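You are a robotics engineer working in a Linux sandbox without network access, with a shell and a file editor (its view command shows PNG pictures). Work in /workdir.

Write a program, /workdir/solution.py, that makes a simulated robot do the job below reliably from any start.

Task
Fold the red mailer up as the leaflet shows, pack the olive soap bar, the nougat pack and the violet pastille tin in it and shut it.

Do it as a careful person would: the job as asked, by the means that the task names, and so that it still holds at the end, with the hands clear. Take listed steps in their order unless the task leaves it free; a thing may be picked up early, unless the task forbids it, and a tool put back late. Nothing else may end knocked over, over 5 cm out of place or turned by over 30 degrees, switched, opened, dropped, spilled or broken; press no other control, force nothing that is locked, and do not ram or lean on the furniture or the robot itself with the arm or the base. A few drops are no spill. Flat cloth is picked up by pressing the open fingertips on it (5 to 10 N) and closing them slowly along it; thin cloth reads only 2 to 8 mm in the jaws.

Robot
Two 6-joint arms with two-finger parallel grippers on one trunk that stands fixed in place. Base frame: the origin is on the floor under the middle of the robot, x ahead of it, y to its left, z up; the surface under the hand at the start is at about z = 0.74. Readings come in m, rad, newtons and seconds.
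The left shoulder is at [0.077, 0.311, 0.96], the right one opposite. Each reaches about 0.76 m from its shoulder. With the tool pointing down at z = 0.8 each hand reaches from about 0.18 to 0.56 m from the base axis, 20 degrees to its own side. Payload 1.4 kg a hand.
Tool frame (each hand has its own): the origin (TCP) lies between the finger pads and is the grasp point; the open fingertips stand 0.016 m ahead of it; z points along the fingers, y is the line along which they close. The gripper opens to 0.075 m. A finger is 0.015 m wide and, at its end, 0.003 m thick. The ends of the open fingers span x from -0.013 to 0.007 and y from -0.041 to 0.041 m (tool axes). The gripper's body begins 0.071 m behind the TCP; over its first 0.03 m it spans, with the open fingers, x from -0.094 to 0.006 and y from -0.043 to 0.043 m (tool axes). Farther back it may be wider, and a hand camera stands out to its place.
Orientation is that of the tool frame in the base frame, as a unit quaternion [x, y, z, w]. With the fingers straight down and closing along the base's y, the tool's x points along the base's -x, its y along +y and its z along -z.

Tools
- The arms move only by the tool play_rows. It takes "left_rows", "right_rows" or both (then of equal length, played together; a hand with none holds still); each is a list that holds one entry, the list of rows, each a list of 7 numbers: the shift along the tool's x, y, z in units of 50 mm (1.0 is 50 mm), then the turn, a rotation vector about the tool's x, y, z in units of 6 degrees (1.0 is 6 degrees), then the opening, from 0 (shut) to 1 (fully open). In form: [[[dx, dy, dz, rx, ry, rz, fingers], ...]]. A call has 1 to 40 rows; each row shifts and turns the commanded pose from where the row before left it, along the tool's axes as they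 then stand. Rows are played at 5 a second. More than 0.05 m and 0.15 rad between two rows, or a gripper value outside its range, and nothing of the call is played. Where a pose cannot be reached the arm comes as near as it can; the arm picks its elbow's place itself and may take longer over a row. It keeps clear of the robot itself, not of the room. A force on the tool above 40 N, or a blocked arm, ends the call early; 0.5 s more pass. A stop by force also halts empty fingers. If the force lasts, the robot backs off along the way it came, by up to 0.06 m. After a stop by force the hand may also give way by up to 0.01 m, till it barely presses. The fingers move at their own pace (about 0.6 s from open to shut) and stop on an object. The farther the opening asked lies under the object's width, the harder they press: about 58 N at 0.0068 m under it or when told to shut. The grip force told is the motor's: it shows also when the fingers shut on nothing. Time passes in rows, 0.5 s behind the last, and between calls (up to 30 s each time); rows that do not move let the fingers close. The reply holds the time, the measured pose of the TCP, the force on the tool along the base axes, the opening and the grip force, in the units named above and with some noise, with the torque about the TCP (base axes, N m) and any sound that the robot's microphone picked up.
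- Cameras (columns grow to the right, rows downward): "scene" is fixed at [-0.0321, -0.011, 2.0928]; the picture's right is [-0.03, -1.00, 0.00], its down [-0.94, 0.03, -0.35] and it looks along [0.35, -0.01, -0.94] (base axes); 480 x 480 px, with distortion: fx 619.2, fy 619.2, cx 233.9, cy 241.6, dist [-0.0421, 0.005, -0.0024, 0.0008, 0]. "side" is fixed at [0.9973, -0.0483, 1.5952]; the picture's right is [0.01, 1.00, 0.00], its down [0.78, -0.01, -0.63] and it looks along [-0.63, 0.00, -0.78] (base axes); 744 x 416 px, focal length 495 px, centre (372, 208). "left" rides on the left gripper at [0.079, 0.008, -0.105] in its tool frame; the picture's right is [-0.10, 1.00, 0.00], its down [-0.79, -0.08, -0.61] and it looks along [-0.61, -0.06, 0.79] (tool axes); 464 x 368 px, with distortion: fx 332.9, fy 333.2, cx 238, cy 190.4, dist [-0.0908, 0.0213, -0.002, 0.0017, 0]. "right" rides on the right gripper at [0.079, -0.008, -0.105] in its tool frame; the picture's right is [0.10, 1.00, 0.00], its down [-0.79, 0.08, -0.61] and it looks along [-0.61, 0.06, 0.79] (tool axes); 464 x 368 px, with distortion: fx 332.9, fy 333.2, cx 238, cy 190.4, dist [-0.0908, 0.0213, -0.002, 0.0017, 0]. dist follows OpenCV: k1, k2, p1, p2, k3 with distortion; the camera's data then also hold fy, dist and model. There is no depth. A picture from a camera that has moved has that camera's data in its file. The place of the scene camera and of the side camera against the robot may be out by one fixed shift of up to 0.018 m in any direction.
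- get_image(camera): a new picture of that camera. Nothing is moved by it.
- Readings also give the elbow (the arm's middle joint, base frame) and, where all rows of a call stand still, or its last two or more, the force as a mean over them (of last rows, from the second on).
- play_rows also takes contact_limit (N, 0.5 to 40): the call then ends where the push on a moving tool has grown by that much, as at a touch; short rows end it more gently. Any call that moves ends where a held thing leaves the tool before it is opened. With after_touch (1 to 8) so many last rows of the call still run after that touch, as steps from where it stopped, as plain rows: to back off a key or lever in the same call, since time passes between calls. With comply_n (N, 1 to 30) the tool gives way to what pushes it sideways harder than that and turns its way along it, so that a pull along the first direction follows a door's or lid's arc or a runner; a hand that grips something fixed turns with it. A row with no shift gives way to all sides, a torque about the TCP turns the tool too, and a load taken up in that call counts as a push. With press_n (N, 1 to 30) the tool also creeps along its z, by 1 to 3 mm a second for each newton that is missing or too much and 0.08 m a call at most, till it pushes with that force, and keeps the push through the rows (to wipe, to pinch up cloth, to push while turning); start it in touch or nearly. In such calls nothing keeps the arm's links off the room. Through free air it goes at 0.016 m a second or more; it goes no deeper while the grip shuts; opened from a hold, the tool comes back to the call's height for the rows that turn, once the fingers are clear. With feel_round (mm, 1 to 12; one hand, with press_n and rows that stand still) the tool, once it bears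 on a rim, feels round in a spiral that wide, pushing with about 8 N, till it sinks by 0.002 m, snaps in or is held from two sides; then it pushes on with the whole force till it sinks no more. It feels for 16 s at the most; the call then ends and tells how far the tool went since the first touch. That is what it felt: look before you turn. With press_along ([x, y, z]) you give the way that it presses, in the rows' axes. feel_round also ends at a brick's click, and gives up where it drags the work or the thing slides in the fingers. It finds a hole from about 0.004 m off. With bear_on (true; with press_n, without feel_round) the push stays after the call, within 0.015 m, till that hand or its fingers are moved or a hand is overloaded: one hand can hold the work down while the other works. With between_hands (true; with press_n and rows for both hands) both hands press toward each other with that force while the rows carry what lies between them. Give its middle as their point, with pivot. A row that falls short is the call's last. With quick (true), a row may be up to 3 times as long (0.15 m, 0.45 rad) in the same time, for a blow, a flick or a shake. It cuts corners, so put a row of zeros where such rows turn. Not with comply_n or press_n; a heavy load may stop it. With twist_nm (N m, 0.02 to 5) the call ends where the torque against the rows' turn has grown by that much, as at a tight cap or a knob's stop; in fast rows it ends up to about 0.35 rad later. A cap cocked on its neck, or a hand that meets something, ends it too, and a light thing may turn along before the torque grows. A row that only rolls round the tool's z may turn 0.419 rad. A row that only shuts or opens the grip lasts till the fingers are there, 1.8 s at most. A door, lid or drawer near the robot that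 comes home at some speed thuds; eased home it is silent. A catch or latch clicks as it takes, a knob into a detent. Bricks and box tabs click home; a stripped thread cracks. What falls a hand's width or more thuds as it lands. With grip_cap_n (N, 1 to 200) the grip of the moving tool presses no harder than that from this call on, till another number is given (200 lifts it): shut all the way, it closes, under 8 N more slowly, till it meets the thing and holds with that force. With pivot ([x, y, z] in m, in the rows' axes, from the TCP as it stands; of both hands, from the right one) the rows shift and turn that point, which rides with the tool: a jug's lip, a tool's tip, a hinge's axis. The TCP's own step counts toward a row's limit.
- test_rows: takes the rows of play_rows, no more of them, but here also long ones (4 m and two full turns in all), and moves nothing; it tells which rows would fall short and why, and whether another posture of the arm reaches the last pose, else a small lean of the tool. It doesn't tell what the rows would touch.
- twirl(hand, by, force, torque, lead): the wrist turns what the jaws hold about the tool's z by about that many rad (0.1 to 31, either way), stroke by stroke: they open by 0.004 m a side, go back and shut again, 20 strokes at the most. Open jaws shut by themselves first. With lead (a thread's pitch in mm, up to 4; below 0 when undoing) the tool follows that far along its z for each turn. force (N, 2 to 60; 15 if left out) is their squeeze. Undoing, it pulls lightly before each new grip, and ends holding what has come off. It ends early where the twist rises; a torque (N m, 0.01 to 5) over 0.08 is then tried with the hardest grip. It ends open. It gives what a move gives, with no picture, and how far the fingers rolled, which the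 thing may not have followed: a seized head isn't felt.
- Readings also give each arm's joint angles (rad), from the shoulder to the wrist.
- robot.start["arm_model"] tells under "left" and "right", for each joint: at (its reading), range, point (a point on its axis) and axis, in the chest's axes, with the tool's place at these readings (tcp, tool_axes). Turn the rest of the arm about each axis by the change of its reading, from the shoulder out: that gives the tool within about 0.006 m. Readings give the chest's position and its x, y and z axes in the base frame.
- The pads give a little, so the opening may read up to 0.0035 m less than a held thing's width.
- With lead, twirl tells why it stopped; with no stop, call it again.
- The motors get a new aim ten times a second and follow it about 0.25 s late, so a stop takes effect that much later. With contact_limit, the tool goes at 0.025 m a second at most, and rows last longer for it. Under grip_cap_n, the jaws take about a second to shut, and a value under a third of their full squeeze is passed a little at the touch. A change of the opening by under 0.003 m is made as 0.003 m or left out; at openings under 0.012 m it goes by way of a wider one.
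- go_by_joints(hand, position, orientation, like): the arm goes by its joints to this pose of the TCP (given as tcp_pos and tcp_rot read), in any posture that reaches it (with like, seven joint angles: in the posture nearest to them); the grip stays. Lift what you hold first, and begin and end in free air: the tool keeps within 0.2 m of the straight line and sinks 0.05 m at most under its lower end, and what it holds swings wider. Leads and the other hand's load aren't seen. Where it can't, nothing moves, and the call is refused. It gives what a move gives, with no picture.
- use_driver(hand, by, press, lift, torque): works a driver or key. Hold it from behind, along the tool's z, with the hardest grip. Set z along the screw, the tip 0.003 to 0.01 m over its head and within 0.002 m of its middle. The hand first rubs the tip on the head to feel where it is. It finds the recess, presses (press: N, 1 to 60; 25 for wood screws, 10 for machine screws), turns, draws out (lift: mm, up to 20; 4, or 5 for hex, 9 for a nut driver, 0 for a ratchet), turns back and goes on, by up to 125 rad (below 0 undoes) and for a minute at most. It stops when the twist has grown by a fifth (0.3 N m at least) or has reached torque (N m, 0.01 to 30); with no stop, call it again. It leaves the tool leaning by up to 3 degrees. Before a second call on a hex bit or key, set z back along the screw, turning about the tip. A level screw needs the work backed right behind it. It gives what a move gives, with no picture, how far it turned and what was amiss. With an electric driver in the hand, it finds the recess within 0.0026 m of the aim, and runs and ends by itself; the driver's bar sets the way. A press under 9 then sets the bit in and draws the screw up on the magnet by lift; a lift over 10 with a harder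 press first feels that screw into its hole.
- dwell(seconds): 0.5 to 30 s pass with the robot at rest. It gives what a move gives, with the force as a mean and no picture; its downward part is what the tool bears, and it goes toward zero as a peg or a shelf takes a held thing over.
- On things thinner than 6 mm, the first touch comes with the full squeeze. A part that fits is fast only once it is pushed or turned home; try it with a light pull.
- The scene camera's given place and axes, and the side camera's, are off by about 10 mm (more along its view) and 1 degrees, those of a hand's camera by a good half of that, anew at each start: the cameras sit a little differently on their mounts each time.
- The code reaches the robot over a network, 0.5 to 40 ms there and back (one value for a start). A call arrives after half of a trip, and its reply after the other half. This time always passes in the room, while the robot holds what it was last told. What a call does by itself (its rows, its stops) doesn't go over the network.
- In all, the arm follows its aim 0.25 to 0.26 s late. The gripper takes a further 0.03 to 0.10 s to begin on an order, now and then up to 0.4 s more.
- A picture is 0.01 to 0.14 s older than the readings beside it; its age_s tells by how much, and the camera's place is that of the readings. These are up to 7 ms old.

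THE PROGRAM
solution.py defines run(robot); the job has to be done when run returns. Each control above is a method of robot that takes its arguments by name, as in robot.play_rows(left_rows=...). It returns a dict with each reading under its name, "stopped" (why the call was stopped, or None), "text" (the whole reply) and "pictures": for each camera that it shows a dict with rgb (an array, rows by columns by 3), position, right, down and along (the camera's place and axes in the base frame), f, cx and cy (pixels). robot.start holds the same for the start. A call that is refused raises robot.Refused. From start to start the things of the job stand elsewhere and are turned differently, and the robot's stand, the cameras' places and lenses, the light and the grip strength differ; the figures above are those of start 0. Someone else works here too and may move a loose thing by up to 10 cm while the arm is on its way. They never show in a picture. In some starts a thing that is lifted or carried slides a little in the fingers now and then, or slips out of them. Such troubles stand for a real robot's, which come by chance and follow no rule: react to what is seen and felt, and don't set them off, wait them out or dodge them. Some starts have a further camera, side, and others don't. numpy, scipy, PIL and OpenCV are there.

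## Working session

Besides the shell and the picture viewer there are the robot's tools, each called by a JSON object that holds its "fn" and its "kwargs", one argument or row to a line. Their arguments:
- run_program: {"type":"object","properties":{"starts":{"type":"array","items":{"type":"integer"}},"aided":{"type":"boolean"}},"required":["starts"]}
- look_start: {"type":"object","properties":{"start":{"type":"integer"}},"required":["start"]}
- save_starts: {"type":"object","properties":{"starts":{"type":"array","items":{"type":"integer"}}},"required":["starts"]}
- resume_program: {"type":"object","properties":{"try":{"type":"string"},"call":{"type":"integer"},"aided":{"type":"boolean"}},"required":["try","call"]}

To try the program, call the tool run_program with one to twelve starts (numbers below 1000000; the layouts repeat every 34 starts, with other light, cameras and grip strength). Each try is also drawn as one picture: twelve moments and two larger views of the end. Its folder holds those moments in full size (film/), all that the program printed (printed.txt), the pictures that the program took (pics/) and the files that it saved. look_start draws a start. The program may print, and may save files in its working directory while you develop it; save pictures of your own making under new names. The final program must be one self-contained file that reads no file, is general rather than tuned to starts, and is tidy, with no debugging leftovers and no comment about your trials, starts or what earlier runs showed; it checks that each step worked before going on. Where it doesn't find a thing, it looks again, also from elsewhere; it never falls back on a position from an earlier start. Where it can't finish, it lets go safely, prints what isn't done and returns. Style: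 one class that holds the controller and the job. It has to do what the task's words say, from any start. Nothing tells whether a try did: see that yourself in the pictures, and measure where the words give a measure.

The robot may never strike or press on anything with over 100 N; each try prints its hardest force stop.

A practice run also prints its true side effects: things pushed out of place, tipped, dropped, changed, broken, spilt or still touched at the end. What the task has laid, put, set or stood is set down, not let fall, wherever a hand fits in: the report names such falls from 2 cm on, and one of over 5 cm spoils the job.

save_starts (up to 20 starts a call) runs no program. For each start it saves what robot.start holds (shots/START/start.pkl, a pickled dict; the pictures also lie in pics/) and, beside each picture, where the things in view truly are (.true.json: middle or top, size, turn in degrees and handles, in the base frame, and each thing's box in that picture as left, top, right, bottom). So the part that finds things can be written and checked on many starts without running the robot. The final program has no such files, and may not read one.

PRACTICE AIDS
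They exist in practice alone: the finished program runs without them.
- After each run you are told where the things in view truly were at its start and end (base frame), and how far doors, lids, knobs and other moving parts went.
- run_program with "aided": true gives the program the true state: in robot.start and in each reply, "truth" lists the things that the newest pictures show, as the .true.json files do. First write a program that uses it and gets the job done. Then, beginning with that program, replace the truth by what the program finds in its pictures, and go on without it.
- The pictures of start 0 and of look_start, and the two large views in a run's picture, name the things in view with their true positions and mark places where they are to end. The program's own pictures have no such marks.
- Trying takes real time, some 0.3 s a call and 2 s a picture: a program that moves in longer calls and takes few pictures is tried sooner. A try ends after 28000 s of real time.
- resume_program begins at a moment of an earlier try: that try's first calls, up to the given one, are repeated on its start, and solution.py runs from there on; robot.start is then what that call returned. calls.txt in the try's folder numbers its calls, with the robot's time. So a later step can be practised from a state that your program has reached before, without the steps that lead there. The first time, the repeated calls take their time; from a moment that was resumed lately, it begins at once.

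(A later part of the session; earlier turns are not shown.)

```bash
cd /workdir && cat src/45_goods.py src/60_job.py
```

```text
    # ------------------------------------------------------------------ handling the goods

    def room_at(self, hand, tip, axes, space, opening=0.9):
        """How easily (rad) a hand takes a pose, its fingers clear of all that isn't low."""
        fingers = self.finger_points(opening)[::7] @ axes.T + tip
        clear = space(fingers[fingers[:, 2] > TABLE + 0.022]).min() > 0.007 and fingers[:, 2].min() > TABLE
        return self.ease(hand, tip, axes, space) if clear else -1.0

    def gaze(self, hand, point, distances, yaws):
        """Has a hand's camera look down at a point as steeply as may be, and takes a picture; None if it can't."""
        space, choices = self.surroundings(), []
        for distance, yaw, pitch in itertools.product(distances, yaws, (-20, -10, 0, 10, 20)):
            axes = self.lean(yaw, pitch)
            ray = axes @ [-0.42, 0, 0.91]
            tip = point - distance * ray - axes @ self.mount[hand][0]
            room = min(self.room_at(hand, tip, axes, space), 10 * (space(tip) - 0.02), 0.2)
            choices.append((room - ray[2] - distance / 2 - 9 * (room < 0.05), tip, axes))
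        score, tip, axes = max(choices, key=lambda choice: choice[0])
        if score < 0:
            return None
        self.travel(hand, (tip, axes, 1.0))
        return self.look(hand)

    def find(self, name, views=None):
        """Finds one of the goods with the fixed cameras, else with the hands' cameras from place after place."""
        self.goods.pop(name, None)
        pose = self.spot(name, views or [self.look(camera) for camera in self.fixed])
        for (hand, s), (x, y) in itertools.product(SIDE.items(), [(0.2, 0.1), (0.38, 0.1), (0.25, 0.3)]):
            if pose is None:
                point = np.array([self.near + x, (self.left if s > 0 else self.right) - s * y, TABLE])
                self.park(OTHER[hand])
                view = self.gaze(hand, point, [0.33], s * np.array([-90, -60, -30, 0, 30]))
                pose = view and self.spot(name, [view])
        if pose is None:
            raise Hindered(f'the {name} is nowhere to be seen')
        self.goods[name] = pose

    def grasp_pose(self, place, yaw, pitch):
        """The pose of the jaws round a thing that lies on the table."""
        axes = self.lean(yaw, pitch)
        return np.array([*place[:2], TABLE + 0.004 + 0.01 * np.sin(np.radians(pitch))]) + 0.003 * axes[:, 0] * [1, 1, 0], axes

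    def best_grasp(self, name, pose, pitches, hands, space):
        """The hand, yaw and pitch by which one of the goods at a pose is taken most easily; None if it can't be."""
        width, length, _ = GOODS[name]
        others = np.vstack([self.outline(other, at) for other, at in self.goods.items() if other != name] + [FREE])
        yaws = [(yaw, 0) for yaw in range(-180, 180, 15)] if width == length else [
            (pose[2] + way + skew, abs(skew)) for way in (0, 180) for skew in (0, -12, 12)]
        best = (0.04, None)
        for hand, pitch, (yaw, skew) in itertools.product(hands, pitches, yaws):
            tip, axes = self.grasp_pose(pose, yaw, pitch)
            fingers = tip + np.outer([-1, 1], axes[:, 1]) * (width / 2 + 0.015)
            room = min(self.room_at(hand, tip, axes, space), 0.35,
                       20 * (np.linalg.norm(fingers[:, None] - others, axis=-1).min() - 0.008))
            if room > best[0]:
                room = min(room, self.room_at(hand, tip - 0.06 * axes[:, 2], axes, space))
                score = room * (1 - skew / 20) - 0.0002 * abs(wrap(yaw + 20 * SIDE[hand])) - 0.001 * abs(pitch - pitches[0])
                best = max(best, (score, (hand, yaw, pitch)), key=lambda choice: choice[0])
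        return best[1]

    def elbow_room(self, name, points):
        """How far points keep from the ends of the bare strip and, with room for a finger, from mailer and other goods."""
        things = [self.outline(other, at) for other, at in self.goods.items() if other != name]
        things = [np.linspace(outline, outline.mean(axis=0), 3).reshape(-1, 3) for outline in things]
        gaps = [KDTree(np.vstack(part)[:, :2]).query(points[..., :2])[0] - more
                for part, more in ((things + [FREE], 0.02), (self.card_points(), 0.006))]
        return np.vstack([gaps, self.room_on_table(points)]).min(axis=0)

    def free_place(self, name, grasps, space, now, later):
        """One of the grasps, and a pose in which it can lay one of the goods out of the way of the steps that come now.

        Better still if the pose is out of the way of the later steps too, and if it can be packed from there."""
        places = np.array(list(itertools.product(np.arange(self.near, 0.7, 0.01), np.arange(self.right, self.left, 0.01))))
        places = places[self.elbow_room(name, places) > GOODS[name][0] / 2 + 0.006]
        poses = np.array([(*place, heading) for place in places for heading in range(-80, 81, 20)])
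        outlines = np.array([self.outline(name, (0, 0, heading))[::3] for heading in range(-80, 81, 20)])
        outlines = (outlines + np.c_[places, np.zeros(len(places))][:, None, None]).reshape(-1, 8, 3)
        gap = self.elbow_room(name, outlines).min(axis=1) - 0.004
        if now:
            gap = np.minimum(gap, self.clear_of_work(outlines, now).min(axis=1) - 0.008)
        poses, outlines, gap = poses[gap > 0], outlines[gap > 0], gap[gap > 0]
        cost = -6 * np.minimum(gap, 0.025)
        if later and len(poses):
            cost += 0.3 * (self.clear_of_work(outlines, later).min(axis=1) < 0.012)
        best = (np.inf, None)
        for hand, yaw, pitch in grasps:
            costs = (cost + np.linalg.norm(poses[:, :2] - [0.45, 0.25 * SIDE[hand]], axis=1)
                     + np.linalg.norm(poses[:, :2] - self.goods[name][:2], axis=1) / 2
                     + 0.0005 * np.abs(poses[:, 2] + 20 * SIDE[hand]))
            for index in np.argsort(costs)[:1500]:
                pose = poses[index]
                if costs[index] < best[0] and self.room_at(hand, *self.grasp_pose(pose, pose[2], pitch), space) > 0.15:
                    handy = self.room_at(hand, *self.grasp_pose(pose, pose[2], PACKING[name][3]), space) > 0.15
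                    best = min(best, (costs[index] + 0.15 * (not handy), ((hand, yaw, pitch), pose)), key=lambda choice: choice[0])
        if best[1] is None:
            raise Hindered(f'there is no free place for the {name}')
        return best[1]

    def pull_nearer(self, name):
        """Draws one of the goods that can't be taken where it lies toward the robot, by one end, so that it trails."""
        pose, space = self.goods[name], self.surroundings(name)
        hand = 'left' if pose[1] > self.box[1] else 'right'
        outward = np.degrees(np.arctan2(pose[1] - 0.3 * SIDE[hand], pose[0] - 0.06))
        choices = []
        for off, way, roll in itertools.product(range(-60, 61, 15), (-1, 1), (30, 42, 54)):
            pull, lengthwise = -0.1 * turn('z', outward + off)[:, 0], turn('z', pose[2])[:, 0]
            tip = [*pose[:2], TABLE + THICK] + lengthwise * np.sign(lengthwise @ pull) * (GOODS[name][1] / 2 - 0.016)
            axes = self.lean(outward + 90 * way, 0, -roll * way)
            gap = self.elbow_room(name, np.linspace(tip + pull / 3, tip + pull, 4)).min()
            room = min(self.room_at(hand, at, axes, space, 0.0) for at in (tip, tip + 0.03 * UP, tip + pull))
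            choices.append((min(room, 0.3) + 8 * min(gap, 0.03) - abs(off) / 1000 - roll / 2000 - (room < 0), tip, axes, pull))
        score, tip, axes, pull = max(choices, key=lambda choice: choice[0])
        if score < 0:
            raise Hindered(f'the {name} is out of reach')
        self.travel(hand, (tip + 0.015 * UP, axes, 0.0), -0.015 * UP)
        self.settle(hand, 0.003)
        self.move(hand, (tip,), (None, None, None, -3.5 * UP), (tip + pull, None, None, 15 * pull - 3.5 * UP), step=0.008)
        self.shift(hand, 0.04 * UP)
        self.park(hand)
        self.find(name)

    def pick(self, name, hand, yaw, pitch):
        """Takes one of the goods, after a last look at it from close by."""
        width, length, _ = GOODS[name]
        was = self.goods[name]
        tip, axes = self.grasp_pose(was, yaw, pitch)
        self.travel(hand, (tip + axes @ [0.012, 0, -0.06], axes, 1.0))
        pose = self.spot(name, [self.look(hand)], was)
        turned = 0 if pose is None or width == length else wrap(pose[2] - was[2], 180)
        if pose is None or np.linalg.norm(pose[:2] - was[:2]) > 0.025 or abs(turned) > 20:
            raise Hindered(f'the {name} is no longer where it was')
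        self.goods[name] = pose
        tip, axes = self.grasp_pose(pose, yaw + turned, pitch)
        self.move(hand, (tip - 0.03 * axes[:, 2], axes, min(1.0, (width + 0.026) / JAW)))
        self.settle(hand)
        self.move(hand, (tip,), step=0.01)
        self.grip(hand, 0.0, grip_cap_n=PACKING[name][5])
        if abs(self.width(hand) - width) > 0.007:
            raise Hindered(f'the {name} is not in the jaws')
        self.load = (hand, (self.outline(name, self.goods.pop(name), 0.0) - tip) @ axes)
        self.shift(hand, 0.035 * UP)

    def set_down(self, name, hand, tip, axes, down):
        """Carries one of the goods to a pose, coming in along down, sets it down there and lets go."""
        width = GOODS[name][0]
        self.travel(hand, (tip - down, axes, 0.0), -0.01 * UP)
        self.settle(hand)
        if self.width(hand) < width - 0.008:
            raise Hindered(f'the {name} has slipped out')
        self.move(hand, (tip - 0.01 * down / -down[2],), step=0.012)
        self.load = None
        self.move(hand, (tip, None, None, -2 * UP), step=0.005)
        self.move(hand, (None, None, (width + 0.007) / JAW, FREE), (None,))
        self.move(hand, (tip - 1.2 * down,), step=0.012, grip_cap_n=200)

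    def move_aside(self, name, now=(), later=()):
        """Lays one of the goods where it is out of the way of these steps and easy to take."""
        self.find(name)
        space = self.surroundings(name)
        grasps = [self.best_grasp(name, self.goods[name], [pitch], SIDE, space) for pitch in (15, 30, 42, 0)]
        if not any(grasps):
            return self.pull_nearer(name)
        (hand, yaw, pitch), pose = self.free_place(name, filter(None, grasps), space, now, later)
        self.pick(name, hand, yaw, pitch)
        self.set_down(name, hand, *self.grasp_pose(pose, pose[2], pitch), -0.035 * UP)
        self.goods[name] = pose
        self.park(hand)
        self.find(name)

    def pack(self, name):
        """Sets one of the goods down in its place in the box, and sees that it lies there."""
        a, b, heading, pitch, tilt, _ = PACKING[name]
        self.slide(self.stations['packing'])
        self.find(name)
        grasp = self.best_grasp(name, self.goods[name], [pitch], SIDE, self.surroundings(name))
        if grasp is None:
            return self.move_aside(name)
        hand = grasp[0]
        self.pick(name, *grasp)
        self.track()
        tilted = turn('z', self.box[2]) @ (turn('y', -tilt) if heading else turn('x', tilt * np.sign(b)))
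        axes = tilted @ self.lean(-SIDE[hand] * heading, pitch)
        height = 0.006 + CARD + 0.01 * np.sin(np.radians(pitch)) + GOODS[name][0] / 2 * np.sin(np.radians(tilt))
        self.set_down(name, hand, self.at(a, b, height) + 0.003 * axes[:, 0] * [1, 1, 0], axes,
                      -0.085 * (UP + tilted[:, 2] * [0.6, 0.6, 0]))
        view = self.gaze(hand, self.at(a, b, 0.02), [0.25, 0.3, 0.36], self.box[2] - SIDE[hand] * np.array([0, 30, 60, 90]))
        self.park(hand)
        views = [self.look(camera) for camera in self.fixed]
        self.fit_mailer(views, ())
        pose = self.spot(name, views + [view] * bool(view), self.box, inside=True)
        if pose is None or (np.abs((pose[:2] - self.box[:2]) @ turn('z', self.box[2])[:2, :2]) > [0.045, 0.075]).any():
            raise Hindered(f'the {name} is not in the box')
        self.packed[name] = pose

    # ------------------------------------------------------------------ the job

    def place_blank(self):
        """Drags the flat blank one leg of the way to its station."""
        way = self.way_of_blank()
        self.drag(*[box for box in way[3::3] if abs(box[2] - self.box[2]) < 65])
        self.park(*SIDE)
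        self.track()

    def blank_is_placed(self):
        miss = self.stations['blank'] - self.box
        return np.linalg.norm(miss[:2]) < 0.018 and abs(wrap(miss[2])) < 8

    def next_step(self):
        """The first step that is not done, as far as is seen: what it is, the stations it needs, and how it is done."""
        fold = self.fold
        if not self.stations:
            return 'finding the blank', (), self.calibrate
        if fold['front'] < 60:
            stations = ('blank', 'overbend', 'back')
            if not self.blank_is_placed():
                return 'turning the blank', stations, self.place_blank
            return 'raising the front wall', stations, self.raise_front
        if fold['back'] < 62:
            return 'raising the back wall', ('back',), self.raise_back
        for side in SIDE:
            if fold[f'{side} outer'] < 25 and min(fold[f'{side} front ear'], fold[f'{side} back ear']) < 60:
                return f'folding the {side} ears', (f'{side} ears',), lambda: self.fold_ears(side)
        for side in ('right', 'left'):
            if not self.latched[side]:
                return f'locking the {side} wall', (f'{side} wall',), lambda: self.roll_side(side)
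        for name in GOODS:
            if name not in self.packed:
                return f'packing the {name}', (), lambda: self.pack(name)
        if fold['lid'] < 35:
            for side in SIDE:
                if fold[f'{side} wing'] < 65:
                    return f'folding the {side} wing', (), lambda: self.fold_wing(side)
            if fold['flap'] < 58:
                return 'folding the tuck flap', (), lambda: self.fold_flap('left')
        if fold['back'] + fold['lid'] < 172:
            return 'shutting the lid', (), lambda: self.shut_lid('left')
        return None

    def make_room(self, stations):
        """The step that gets one of the goods out of the way of the work at these stations, if any is in it."""
        order = list(STATIONS)
        later = order[order.index(stations[0]):order.index('packing')]
        for name in GOODS:
            if name not in self.goods:
                return f'finding the {name}', lambda: self.find(name)
        for name, pose in self.goods.items():
            if self.clear_of_work(self.outline(name, pose), stations).min() < 0.002:
                return f'moving the {name} aside', lambda: self.move_aside(name, stations, later)
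        return None

    def withdraw(self):
        """Lets go of everything, low down if it is one of the goods, and takes both hands out of the way."""
        self.sent = {hand: self.read_pose(hand) for hand in SIDE}
        self.goal = {hand: (*self.pose(hand), self.goal[hand][2], FREE) for hand in SIDE}
        self.trim = dict.fromkeys(SIDE, np.zeros(6))
        load, self.load, self.seating = self.load, None, None
        for hand in SIDE:
            tip, axes, _, _ = self.goal[hand]
            opening = min(self.width(hand) / JAW + 0.25, 1.0)
            ways = [[(None, None, opening), (None,), (None,)], [(tip - 0.05 * axes[:, 2],), (tip - 0.05 * axes[:, 2] + 0.06 * UP,)]]
            if load and load[0] == hand and self.width(hand) > 0.02:
                tip = np.r_[tip[:2], TABLE + 0.012]
                ways = [[(tip,)], ways[0], [(tip + 0.1 * UP,)]]
            for way in ways if self.surroundings()(tip) < 0.07 else []:
                with contextlib.suppress(Hindered, self.robot.Refused):
                    self.move(hand, *way, grip_cap_n=200 if way is ways[-1] else 10)
        for hand in SIDE:
            with contextlib.suppress(Hindered, self.robot.Refused):
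                self.park(hand)

    def recover(self):
        """After a mishap: gets clear, and looks at everything anew."""
        self.withdraw()
        if self.stations:
            self.fold['floor'] = 0.0
            self.track(*[panel for panel in PANELS if panel != 'floor' or self.fold['left front ear'] < 45])
            self.goods = {}

    def do(self):
        """Takes step after step, each till it is seen to be done, and gives up on one that fails time and again."""
        attempts = collections.Counter()
        while step := self.next_step():
            what, stations, action = step
            what, action = stations and self.make_room(stations) or (what, action)
            attempts[what] += 1
            if attempts[what] > 8:
                self.withdraw()
                print(f'Not done: {what}, and all that comes after it.')
                return
            try:
                action()
            except (Hindered, self.robot.Refused) as trouble:
                print(f'While {what}: {trouble}')
                self.recover()
        self.park(*SIDE)
        print('The mailer is folded, packed and shut.')


def run(robot):
    MailerJob(robot).do()
```

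```bash
cd /workdir && cat src/50_steps.py; cat dev/mk.py
```

```text
    # ------------------------------------------------------------------ the walls

    def lift_front(self):
        """Tilts the floor up against the pinned back wall, which starts the back crease, and pinches the front wall."""
        edge, tilt = (-0.1172, 0.03), self.fold['back']
        self.pin('right', 'back', 0.097, 0.0, self.aim(90, 22, 40))
        if tilt < 15:
            first = self.get_under('left', 'floor', edge, 90)
        else:
            self.fold['floor'] = tilt
            self.track('floor')
            first = (max(self.fold['floor'] - 8, 10), 0.018, 0, 0.45, 0, 38, 45)
            pose = self.stroke('floor', edge, 90, first)[0]
            self.travel('left', pose[:3], 0.04 * pose[1][:, 2])
        keys = [(22, 0.006, 2, 0.45, 0, 38, 42), (45, 0.018, 0, 0.45, 0, 38, 45), (92, 0.02, 0, 0.45, 0, 38, 28)]
        self.play({'left': self.stroke('floor', edge, 90, first, *(key for key in keys if key[0] > first[0]), lift=1.5),
                   'right': self.line('right', [(None, None, None, -16 * UP)])})
        self.catch_up('left', self.crease('floor', 92)[0][:, 2])
        self.wait(7)
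        self.play({'left': self.stroke('floor', edge, 90, keys[-1], (64, 0.02, 0, 0.3, 0, 38, 26))})
        self.grip('left', 0.0)
        if self.width('left') < 0.001:
            raise Hindered('the front edge slid off the finger')
        self.fold.update(floor=64, back=64)
        self.shift('right', 0.02 * UP - 0.07 * self.goal['right'][1][:, 2])
        self.park('right')
        self.fold['back'] = 53
        self.play({'left': self.carry('left', 'front', (*self.box, 5, 59, 0), (*self.box, 0, 70, 3), (*self.box, 0, 90, 2))})

    def raise_front(self):
        """Takes the mailer by its front wall, and bends that well over, since card springs back."""
        if self.fold['front'] < 25:
            self.lift_front()
        else:
            self.pinch('left', -1, -0.03, 38)
        box = self.stations['overbend']
        self.play({'left': self.carry('left', 'front', (*box, 0, 90, 1), (*box, 0, 100, 3), (*box, 0, 147, 4))})
        self.wait(8)
        self.play({'left': self.carry('left', 'front', (*box, 0, 86, 1), (*box[:2], -75, 0, 86, 1))})
        self.fold['back'] = 42
        self.let_go('left')
        self.park('left')
        self.track('front', 'back')

    def raise_back(self):
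        """Pins the left side panel, and pushes the lid from behind till the back wall is bent well over."""
        self.slide(self.stations['back'])
        self.pin('left', 'left inner', 0.0, 0.196, self.aim(0, 15), 0.55)
        start = min(self.fold['back'] - 7, 80)
        keys = [(start, 0.208, -0.16, 10, 0, 62), (start, 0.208, -0.085, 10, 0, 62), (90, 0.208, -0.06, 10, 0, 58),
                (120, 0.18, -0.05, 10, 0, 48), (151, 0.135, -0.04, 10, 0, 35)]
        self.travel('right', self.shove('back', keys[0])[0])
        self.settle('right', 0.003)
        self.play({'right': self.shove('back', *keys)})
        self.catch_up('right', self.crease('back', 151)[0][:, 2])
        self.wait(9)
        self.play({'right': self.shove('back', keys[4], keys[3], (86, 0.208, -0.07, 10, 0, 54),
                                       (80, 0.208, -0.19, 10, 0, 54))})
        self.fold['back'] = 85
        self.park('right')
        self.shift('left', 0.08 * UP)
        self.park('left')
        self.track('back')

    def fold_in(self, side, part):
        """Pushes an ear or a wing round from outside and well into the box, and keeps it there a while."""
        s, panel = SIDE[side], f'{side} {part}'
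        a, end, yaws, force = {'back ear': (0.074, 146, (16, 36), 0), 'front ear': (-0.074, 140, (12, 17), 0),
                               'wing': (0.175, 156, (16, 38), 6)}[part]
        reach = 0.124 if part == 'wing' else 0.127
        keys = [(angle, a, s * b, s * yaw, 0, -62 * s) for angle, b, yaw in
                [(0, reach + 0.003, 0), (33, 0.13, 0), (90, reach, yaws[0]), (end, reach, yaws[1])]]
        path, across = self.shove(panel, *keys[:2]), self.crease(panel, 10)[0][:, 2]
        path = [(path[0][0] - gap * across, *path[0][1:]) for gap in (0.022, 0.017, 0.012, 0.008, 0.004)] + path
        self.travel(side, path[0], 0.04 * path[0][1][:, 2])
        self.settle(side, 0.003)
        pushes = np.interp(np.arange(len(path)), [3, len(path) - 1], [0, force])
        self.play({side: [(*pose, push * across) for pose, push in zip(path, pushes)]})
        for more in (3, 6):
            if force and (self.goal[side][0] - self.pose(side)[0]) @ across > 0:
                self.move(side, (None, None, None, (force + more) * across))
        path = self.shove(panel, *keys[1:])
        self.play({side: [(*pose, force / 3 * self.crease(panel, angle)[0][:, 2])
                          for pose, angle in zip(path, np.linspace(33, end, len(path)))]})
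        if not force:
            self.catch_up(side, self.crease(panel, end)[0][:, 2], 5)
        self.wait(8)
        if force:
            self.play({side: self.shove(panel, keys[3], (80, *keys[2][1:]))})
        self.fold[panel] = 85
        self.shift(side, -0.09 * self.goal[side][1][:, 2])

    def fold_ears(self, side):
        self.hold(OTHER[side], self.stations[f'{side} ears'], -0.02, 25, 8)
        for part in ('back ear', 'front ear'):
            if self.fold[f'{side} {part}'] < 65:
                self.fold_in(side, part)
        self.let_go(OTHER[side])
        self.park(OTHER[side])
        self.inspect(side, f'{side} back ear', f'{side} front ear')

    def lift_side(self, side):
        """Gets under a flat side panel and lifts it upright once, so that it stays raised."""
        panel, edge = f'{side} outer', (0.008, SIDE[side] * 0.2238)
        under = self.get_under(side, panel, edge, 0)
        upright = (92, 0.018, 0, 0.45, 0, 33, 15)
        self.play({side: self.stroke(panel, edge, 0, under, (25, 0.006, 2, 0.45, 0, 35, 40),
                                     (50, 0.016, 0, 0.45, 0, 34, 38), upright, lift=1.5)})
        self.wait(4)
        self.play({side: self.stroke(panel, edge, 0, upright, (50, 0.016, 0, 0.45, 0, 33, 40),
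                                     (50, -0.02, 0, 0.45, 0, 33, 40))})
        self.fold[panel] = 49
        self.track(panel)
        if self.fold[panel] < 25:
            raise Hindered(f'the {side} side panel slid off the finger')

    def nudge_back(self, side):
        """Sets the back wall quite upright, so that its ear doesn't stand in the way of the side wall's top."""
        s = SIDE[side]
        keys = [(angle, 0.185, 0.11 * s, -10 * s, 0, -62 * s) for angle in (self.fold['back'] - 9, 96, 74)]
        path = self.shove('back', *keys)
        self.travel(side, path[0], 0.04 * path[0][1][:, 2])
        self.play({side: path})
        self.fold['back'] = 85
        self.shift(side, -0.06 * path[0][1][:, 2])

    def clasp(self, side, lean, depth, gap=None):
        """The pose of shut jaws round a rolled side wall, leaning into the box, with the tips so far below its top."""
        s, tilt = SIDE[side], np.radians(lean)
        axes = self.aim(0, 33, s * lean)
        gap = gap or 0.0097 * np.cos(tilt) + depth * np.sin(tilt)
        return self.at(0.01, s * (0.0948 + depth * np.sin(tilt)), 0.0645 - depth) - gap / 2 * s * axes[:, 1], axes, 0.0, FREE

    def stand_side(self, side):
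        """Poses in which a hand stands a raised side panel upright and rolls its inner half over the ears."""
        s, panel, start = SIDE[side], f'{side} outer', self.fold[f'{side} outer'] - 14
        keys = [(0, 0.034, 0, 20, 2), (30, 0.034, 0.5, 20, 3.5), (60, 0.034, 0.76, 18, 3), (90, 0.036, 0.7, 10, 3),
                (120, 0.042, 0.68, -4, 3), (150, 0.05, 0.58, -14, 2)]
        if self.fold[f'{side} top'] + self.fold[f'{side} inner'] < 45:
            return self.shove(panel, (start, 0, 0.2 * s, 0, 33, -52 * s), (60, 0, 0.197 * s, 0, 33, -42 * s),
                              (90, 0, 0.197 * s, 0, 33, -20 * s)) + self.roll_over(side, *keys)
        path = []
        for angle, roll in self.between([(np.clip(start, 25, 70), 42), (75, 34), (94, 20)], [4, 4]):
            frame, origin = self.crease(panel, angle)
            axes = self.aim(0, 33, -s * roll)
            path.append((origin + frame @ [0, s * 0.136, -CARD / 2] - s * 0.95 * JAW / 2 * axes[:, 1], axes, 0.95, FREE))
        return path + self.roll_over(side, (105, 0.044, 0.8, 8, 1), *keys[-2:])

    def roll_side(self, side):
        """Rolls a side panel up and over the ears, and works its tabs into the floor's slots."""
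        panels = [f'{side} {part}' for part in ('outer', 'top', 'inner')]
        self.hold(OTHER[side], self.stations[f'{side} wall'])
        if self.fold[panels[0]] < 15:
            self.lift_side(side)
        if not any(self.latched.values()):
            self.nudge_back(side)
        path = self.stand_side(side)
        self.travel(side, path[0], 0.04 * path[0][1][:, 2])
        self.play({side: path})
        self.fold.update(dict.fromkeys(panels, 90))
        self.move(side, (*self.clasp(side, 14, 0.034, 0.04)[:2], 0.58), step=0.008)
        self.seat_tabs(side)
        self.let_go(OTHER[side])
        self.park(OTHER[side])
        self.track(*panels, hand=side)
        if self.fold[panels[0]] > 80:
            self.press_top(side)
        self.seating = None
        self.park(side)
        self.track(*panels)

    def seat_tabs(self, side):
        """Squeezes the rolled wall, so that its tabs come over their slots, and rocks the jaws to work them in."""
        self.seating = side
        self.play({side: [self.clasp(side, 14, 0.036, 0.03)] * 3}, grip_cap_n=45)
        self.move(side, self.clasp(side, 14, 0.038))
        for _ in range(3):
            self.grip(side, (self.width(side) + 0.005) / JAW)
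            self.move(side, (*self.clasp(side, 2, 0.036)[:2], 0.013 / JAW, FREE), step=0.003)
            self.grip(side, 0.0)
            self.move(side, (*self.clasp(side, 14, 0.036)[:3], -7 * UP), step=0.003)
            if self.latched[side]:
                break
        self.grip(side, (self.width(side) + 0.005) / JAW)
        self.move(side, (None, None, 0.6, FREE), (None,), grip_cap_n=200)
        self.let_go(side, 0.8)

    def press_top(self, side):
        """Presses the top of a rolled wall home."""
        b = SIDE[side] * 0.0875
        self.move(side, (self.at(0, b, 0.076), self.aim(0, 33), 0.0))
        self.settle(side)
        self.move(side, (self.at(0, b, 0.069),), (None, None, None, -16 * UP), (None,), step=0.005)
        self.shift(side, 0.05 * UP)

    # ------------------------------------------------------------------ the lid

    def fold_wing(self, side):
        self.hold(OTHER[side], self.stations[f'{side} wing'])
        self.fold_in(side, 'wing')
        self.let_go(OTHER[side])
        self.park(OTHER[side], side)
        self.track(f'{side} wing', 'lid')

    def on_flap(self, hand, *keys):
        """Poses in which the pad of the upper finger bears on the tuck flap from outside.

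        Each key gives: the flap's angle, how far the lid gives way, the tool's angle from upright, the tips'
        distance from the crease, the gap of the jaws, and the pushes down and toward the back."""
        s, back, path = SIDE[hand], turn('z', self.box[2])[:, 0], []
        for flap, lid, lean, reach, gap, down, push in self.between(keys, [5, 5, 5, 0.008, 0.008, 2, 2]):
            frame, origin = self.frames(fold={**self.fold, 'flap': flap, 'lid': self.fold['lid'] + lid})['flap']
            axes = self.aim(-90 * s, 36, s * lean)
            clear = (0.058 - reach) * np.sin(np.radians(max(lean - flap - lid, 0)))
            path.append((origin + frame @ [0.2216 + reach, 0.015 * s, -0.002] + s * (clear - gap / 2) * axes[:, 1],
                         axes, gap / JAW, push * back - down * UP))
        return path

    def fold_flap(self, hand):
        """Pinches the tuck flap and breaks its crease, then presses its end down till it is bent well over."""
        self.slide(self.stations['lid'])
        start = self.fold['flap']
        if start < 30:
            path = []
            for flap, back, down in self.between([(start, 0, 0), (start, 0, 7), (start + 20, 2.5, 7), (50, 1.5, 6),
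                                                  (78, 0.5, 4), (42, 0, 0)], [5, 1, 3.5]):
                frame, origin = self.crease('flap', flap)
                path.append((origin + frame @ [0.2336, 0.015 * SIDE[hand], 0],
                             frame @ turn('y', 90) @ self.lean(-90 * SIDE[hand], 36), 0.0,
                             back * turn('z', self.box[2])[:, 0] - down * UP))
            self.come_to(hand, (path[0][0] - 0.07 * path[0][1][:, 2], path[0][1], 0.5), FREE, 0.004)
            self.move(hand, path[0][:2])
            self.settle(hand, 0.002)
            self.grip(hand, 0.0)
            if self.width(hand) < 0.001:
                raise Hindered('the tuck flap is not in the jaws')
            self.play({hand: path[:-8]})
            self.wait(3)
            self.play({hand: path[-8:] + self.on_flap(hand, *[(36, 0, 42, 0.012, 0.014, 0, 0)] * 3,
                                                      (36, 0, 42, 0.052, 0.014, 0, 0))})
            start = 42
        else:
            pose = self.on_flap(hand, (start - 8, 0, min(start, 70), 0.052, 0.025, 0, 0))[0]
            self.travel(hand, pose, 0.03 * pose[1][:, 2])
            self.settle(hand, 0.002)
        keys = [(start - 6, 0, min(start, 70), 0.052, 0.014, 0, 0), (start - 2, 1, min(start + 20, 76), 0.052, 0.02, 1.5, 0.5),
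                (max(start, 66), 3, 76, 0.053, 0.02, 4, 0.5), (90, 5, 72, 0.052, 0.02, 4, 0.5),
                (110, 3, 68, 0.048, 0.02, 3.5, 1), (132, 1, 66, 0.046, 0.02, 3, 1.5)]
        self.play({hand: self.on_flap(hand, *keys)})
        self.wait(8)
        self.play({hand: self.on_flap(hand, keys[-1], (100, 1, 66, 0.046, 0.02, 0, 0), (64, 0, 66, 0.048, 0.02, 0, 0),
                                      (64, 0, 66, 0.085, 0.02, 0, 0))})
        self.fold['flap'] = 78
        self.park(hand)
        self.track('flap', 'lid')

    def astride(self, hand, *keys):
        """Poses in which the jaws stand astride the corner between lid and tuck flap.

        Each key gives: the angles of lid and flap, the tool's angle from upright, the front finger's distance from the
        flap's crease, and the pushes toward the lid's crease and round it."""
        s, path = SIDE[hand], []
        for lid, flap, lean, reach, down, push in self.between(keys, [4, 5, 5, 0.005, 2, 2]):
            frames = self.frames(fold={**self.fold, 'lid': lid, 'flap': flap})
            axes, (frame, origin) = self.aim(-90 * s, 36, s * lean), frames['lid']
            front = frames['flap'][1] + frames['flap'][0] @ [0.2216 + reach, 0.012 * s, -0.002]
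            gap = ((front - origin) @ frame[:, 2] + 0.002) / -(s * axes[:, 1] @ frame[:, 2])
            gap = min(gap + 0.0006 * max(115 - flap, 0), 0.056)
            path.append((front + gap / 2 * s * axes[:, 1], axes, gap / JAW, frame @ [-down, 0, push]))
        return path

    def shut_lid(self, hand):
        """Keeps the tuck flap bent between the jaws while they lower the lid, lets it go inside and presses the lid home."""
        s, lid = SIDE[hand], self.fold['lid']
        keys = [(lid + 2, self.fold['flap'], 2, 0.046, 0, 0), (lid + 5, 95, 2, 0.046, 2.5, 0), (lid + 3, 112, 2, 0.042, 2.5, 0),
                (lid + 2, 124, 2, 0.036, 2.5, 0), (lid + 6, 124, 2, 0.036, 3, 2.5), (max(lid + 10, 20), 123, 5, 0.036, 2.5, 3.5),
                (40, 122, 15, 0.035, 2, 3.5), (56, 121, 27, 0.034, 2, 3.5), (70, 120, 35, 0.032, 1.5, 3.5)]
        tip, axes, opening, _ = self.astride(hand, keys[0])[0]
        self.come_to(hand, (tip + 0.012 * UP, axes, opening), -0.01 * UP, 0.002)
        self.play({hand: self.line(hand, [(tip,)], 0.008) + self.astride(hand, *keys)})
        self.catch_up(hand, self.crease('lid', 70)[0][:, 2], 7)
        path, push = [], np.linalg.norm(self.goal[hand][3])
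        for lid, gap, lean, push in self.between([(70, 0.037, 35, push), (74, 0.045, 14, push), (78, 0.065, 5, push),
                                                  (90, 0.07, 0, 9)], [4, 0.008, 5, 2]):
            axes, (frame, origin) = self.aim(-90 * s, 36, s * lean), self.crease('lid', lid)
            path.append((origin + frame @ [0.1896, 0.012 * s, -CARD / 2] - gap / 2 * s * axes[:, 1], axes, gap / JAW,
                         push * frame[:, 2]))
        self.play({hand: path})
        self.wait(10)
        self.fold.update(lid=90, flap=90)
        self.shift(hand, 0.06 * UP)
        self.park(hand)
        self.wait(5)
        self.track('lid', 'flap')
#!/usr/bin/env python3
# mk.py EXP[:UNTIL] [RUN TAG]  -> solution.py = src + harness + dev/EXP.py, with the state marked TAG in RUN embedded
import sys,glob,pickle,base64,os
os.chdir('/workdir')
src=''.join(open(f).read() for f in sorted(glob.glob('src/*.py')))
if sys.argv[1]!='final':
    st='None'; exp,_,until=sys.argv[1].partition(':')
    if len(sys.argv)>2:
        run=sorted(glob.glob('runs/*'+sys.argv[2]))[-1]; s=pickle.load(open(run+'/states.pkl','rb'))[sys.argv[3]]
        st='pickle.loads(__import__("base64").b64decode(%r))'%base64.b64encode(pickle.dumps(s)); print('resume',os.path.basename(run),'call',s['n'])
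    src=src[:src.index('def run(robot)')]+open('dev/harness.py').read()+'STATE='+st+'\nUNTIL=%r\n'%(until or None)+open('dev/'+exp+'.py').read()
open('solution.py','w').write(src); compile(src,'solution.py','exec')
```

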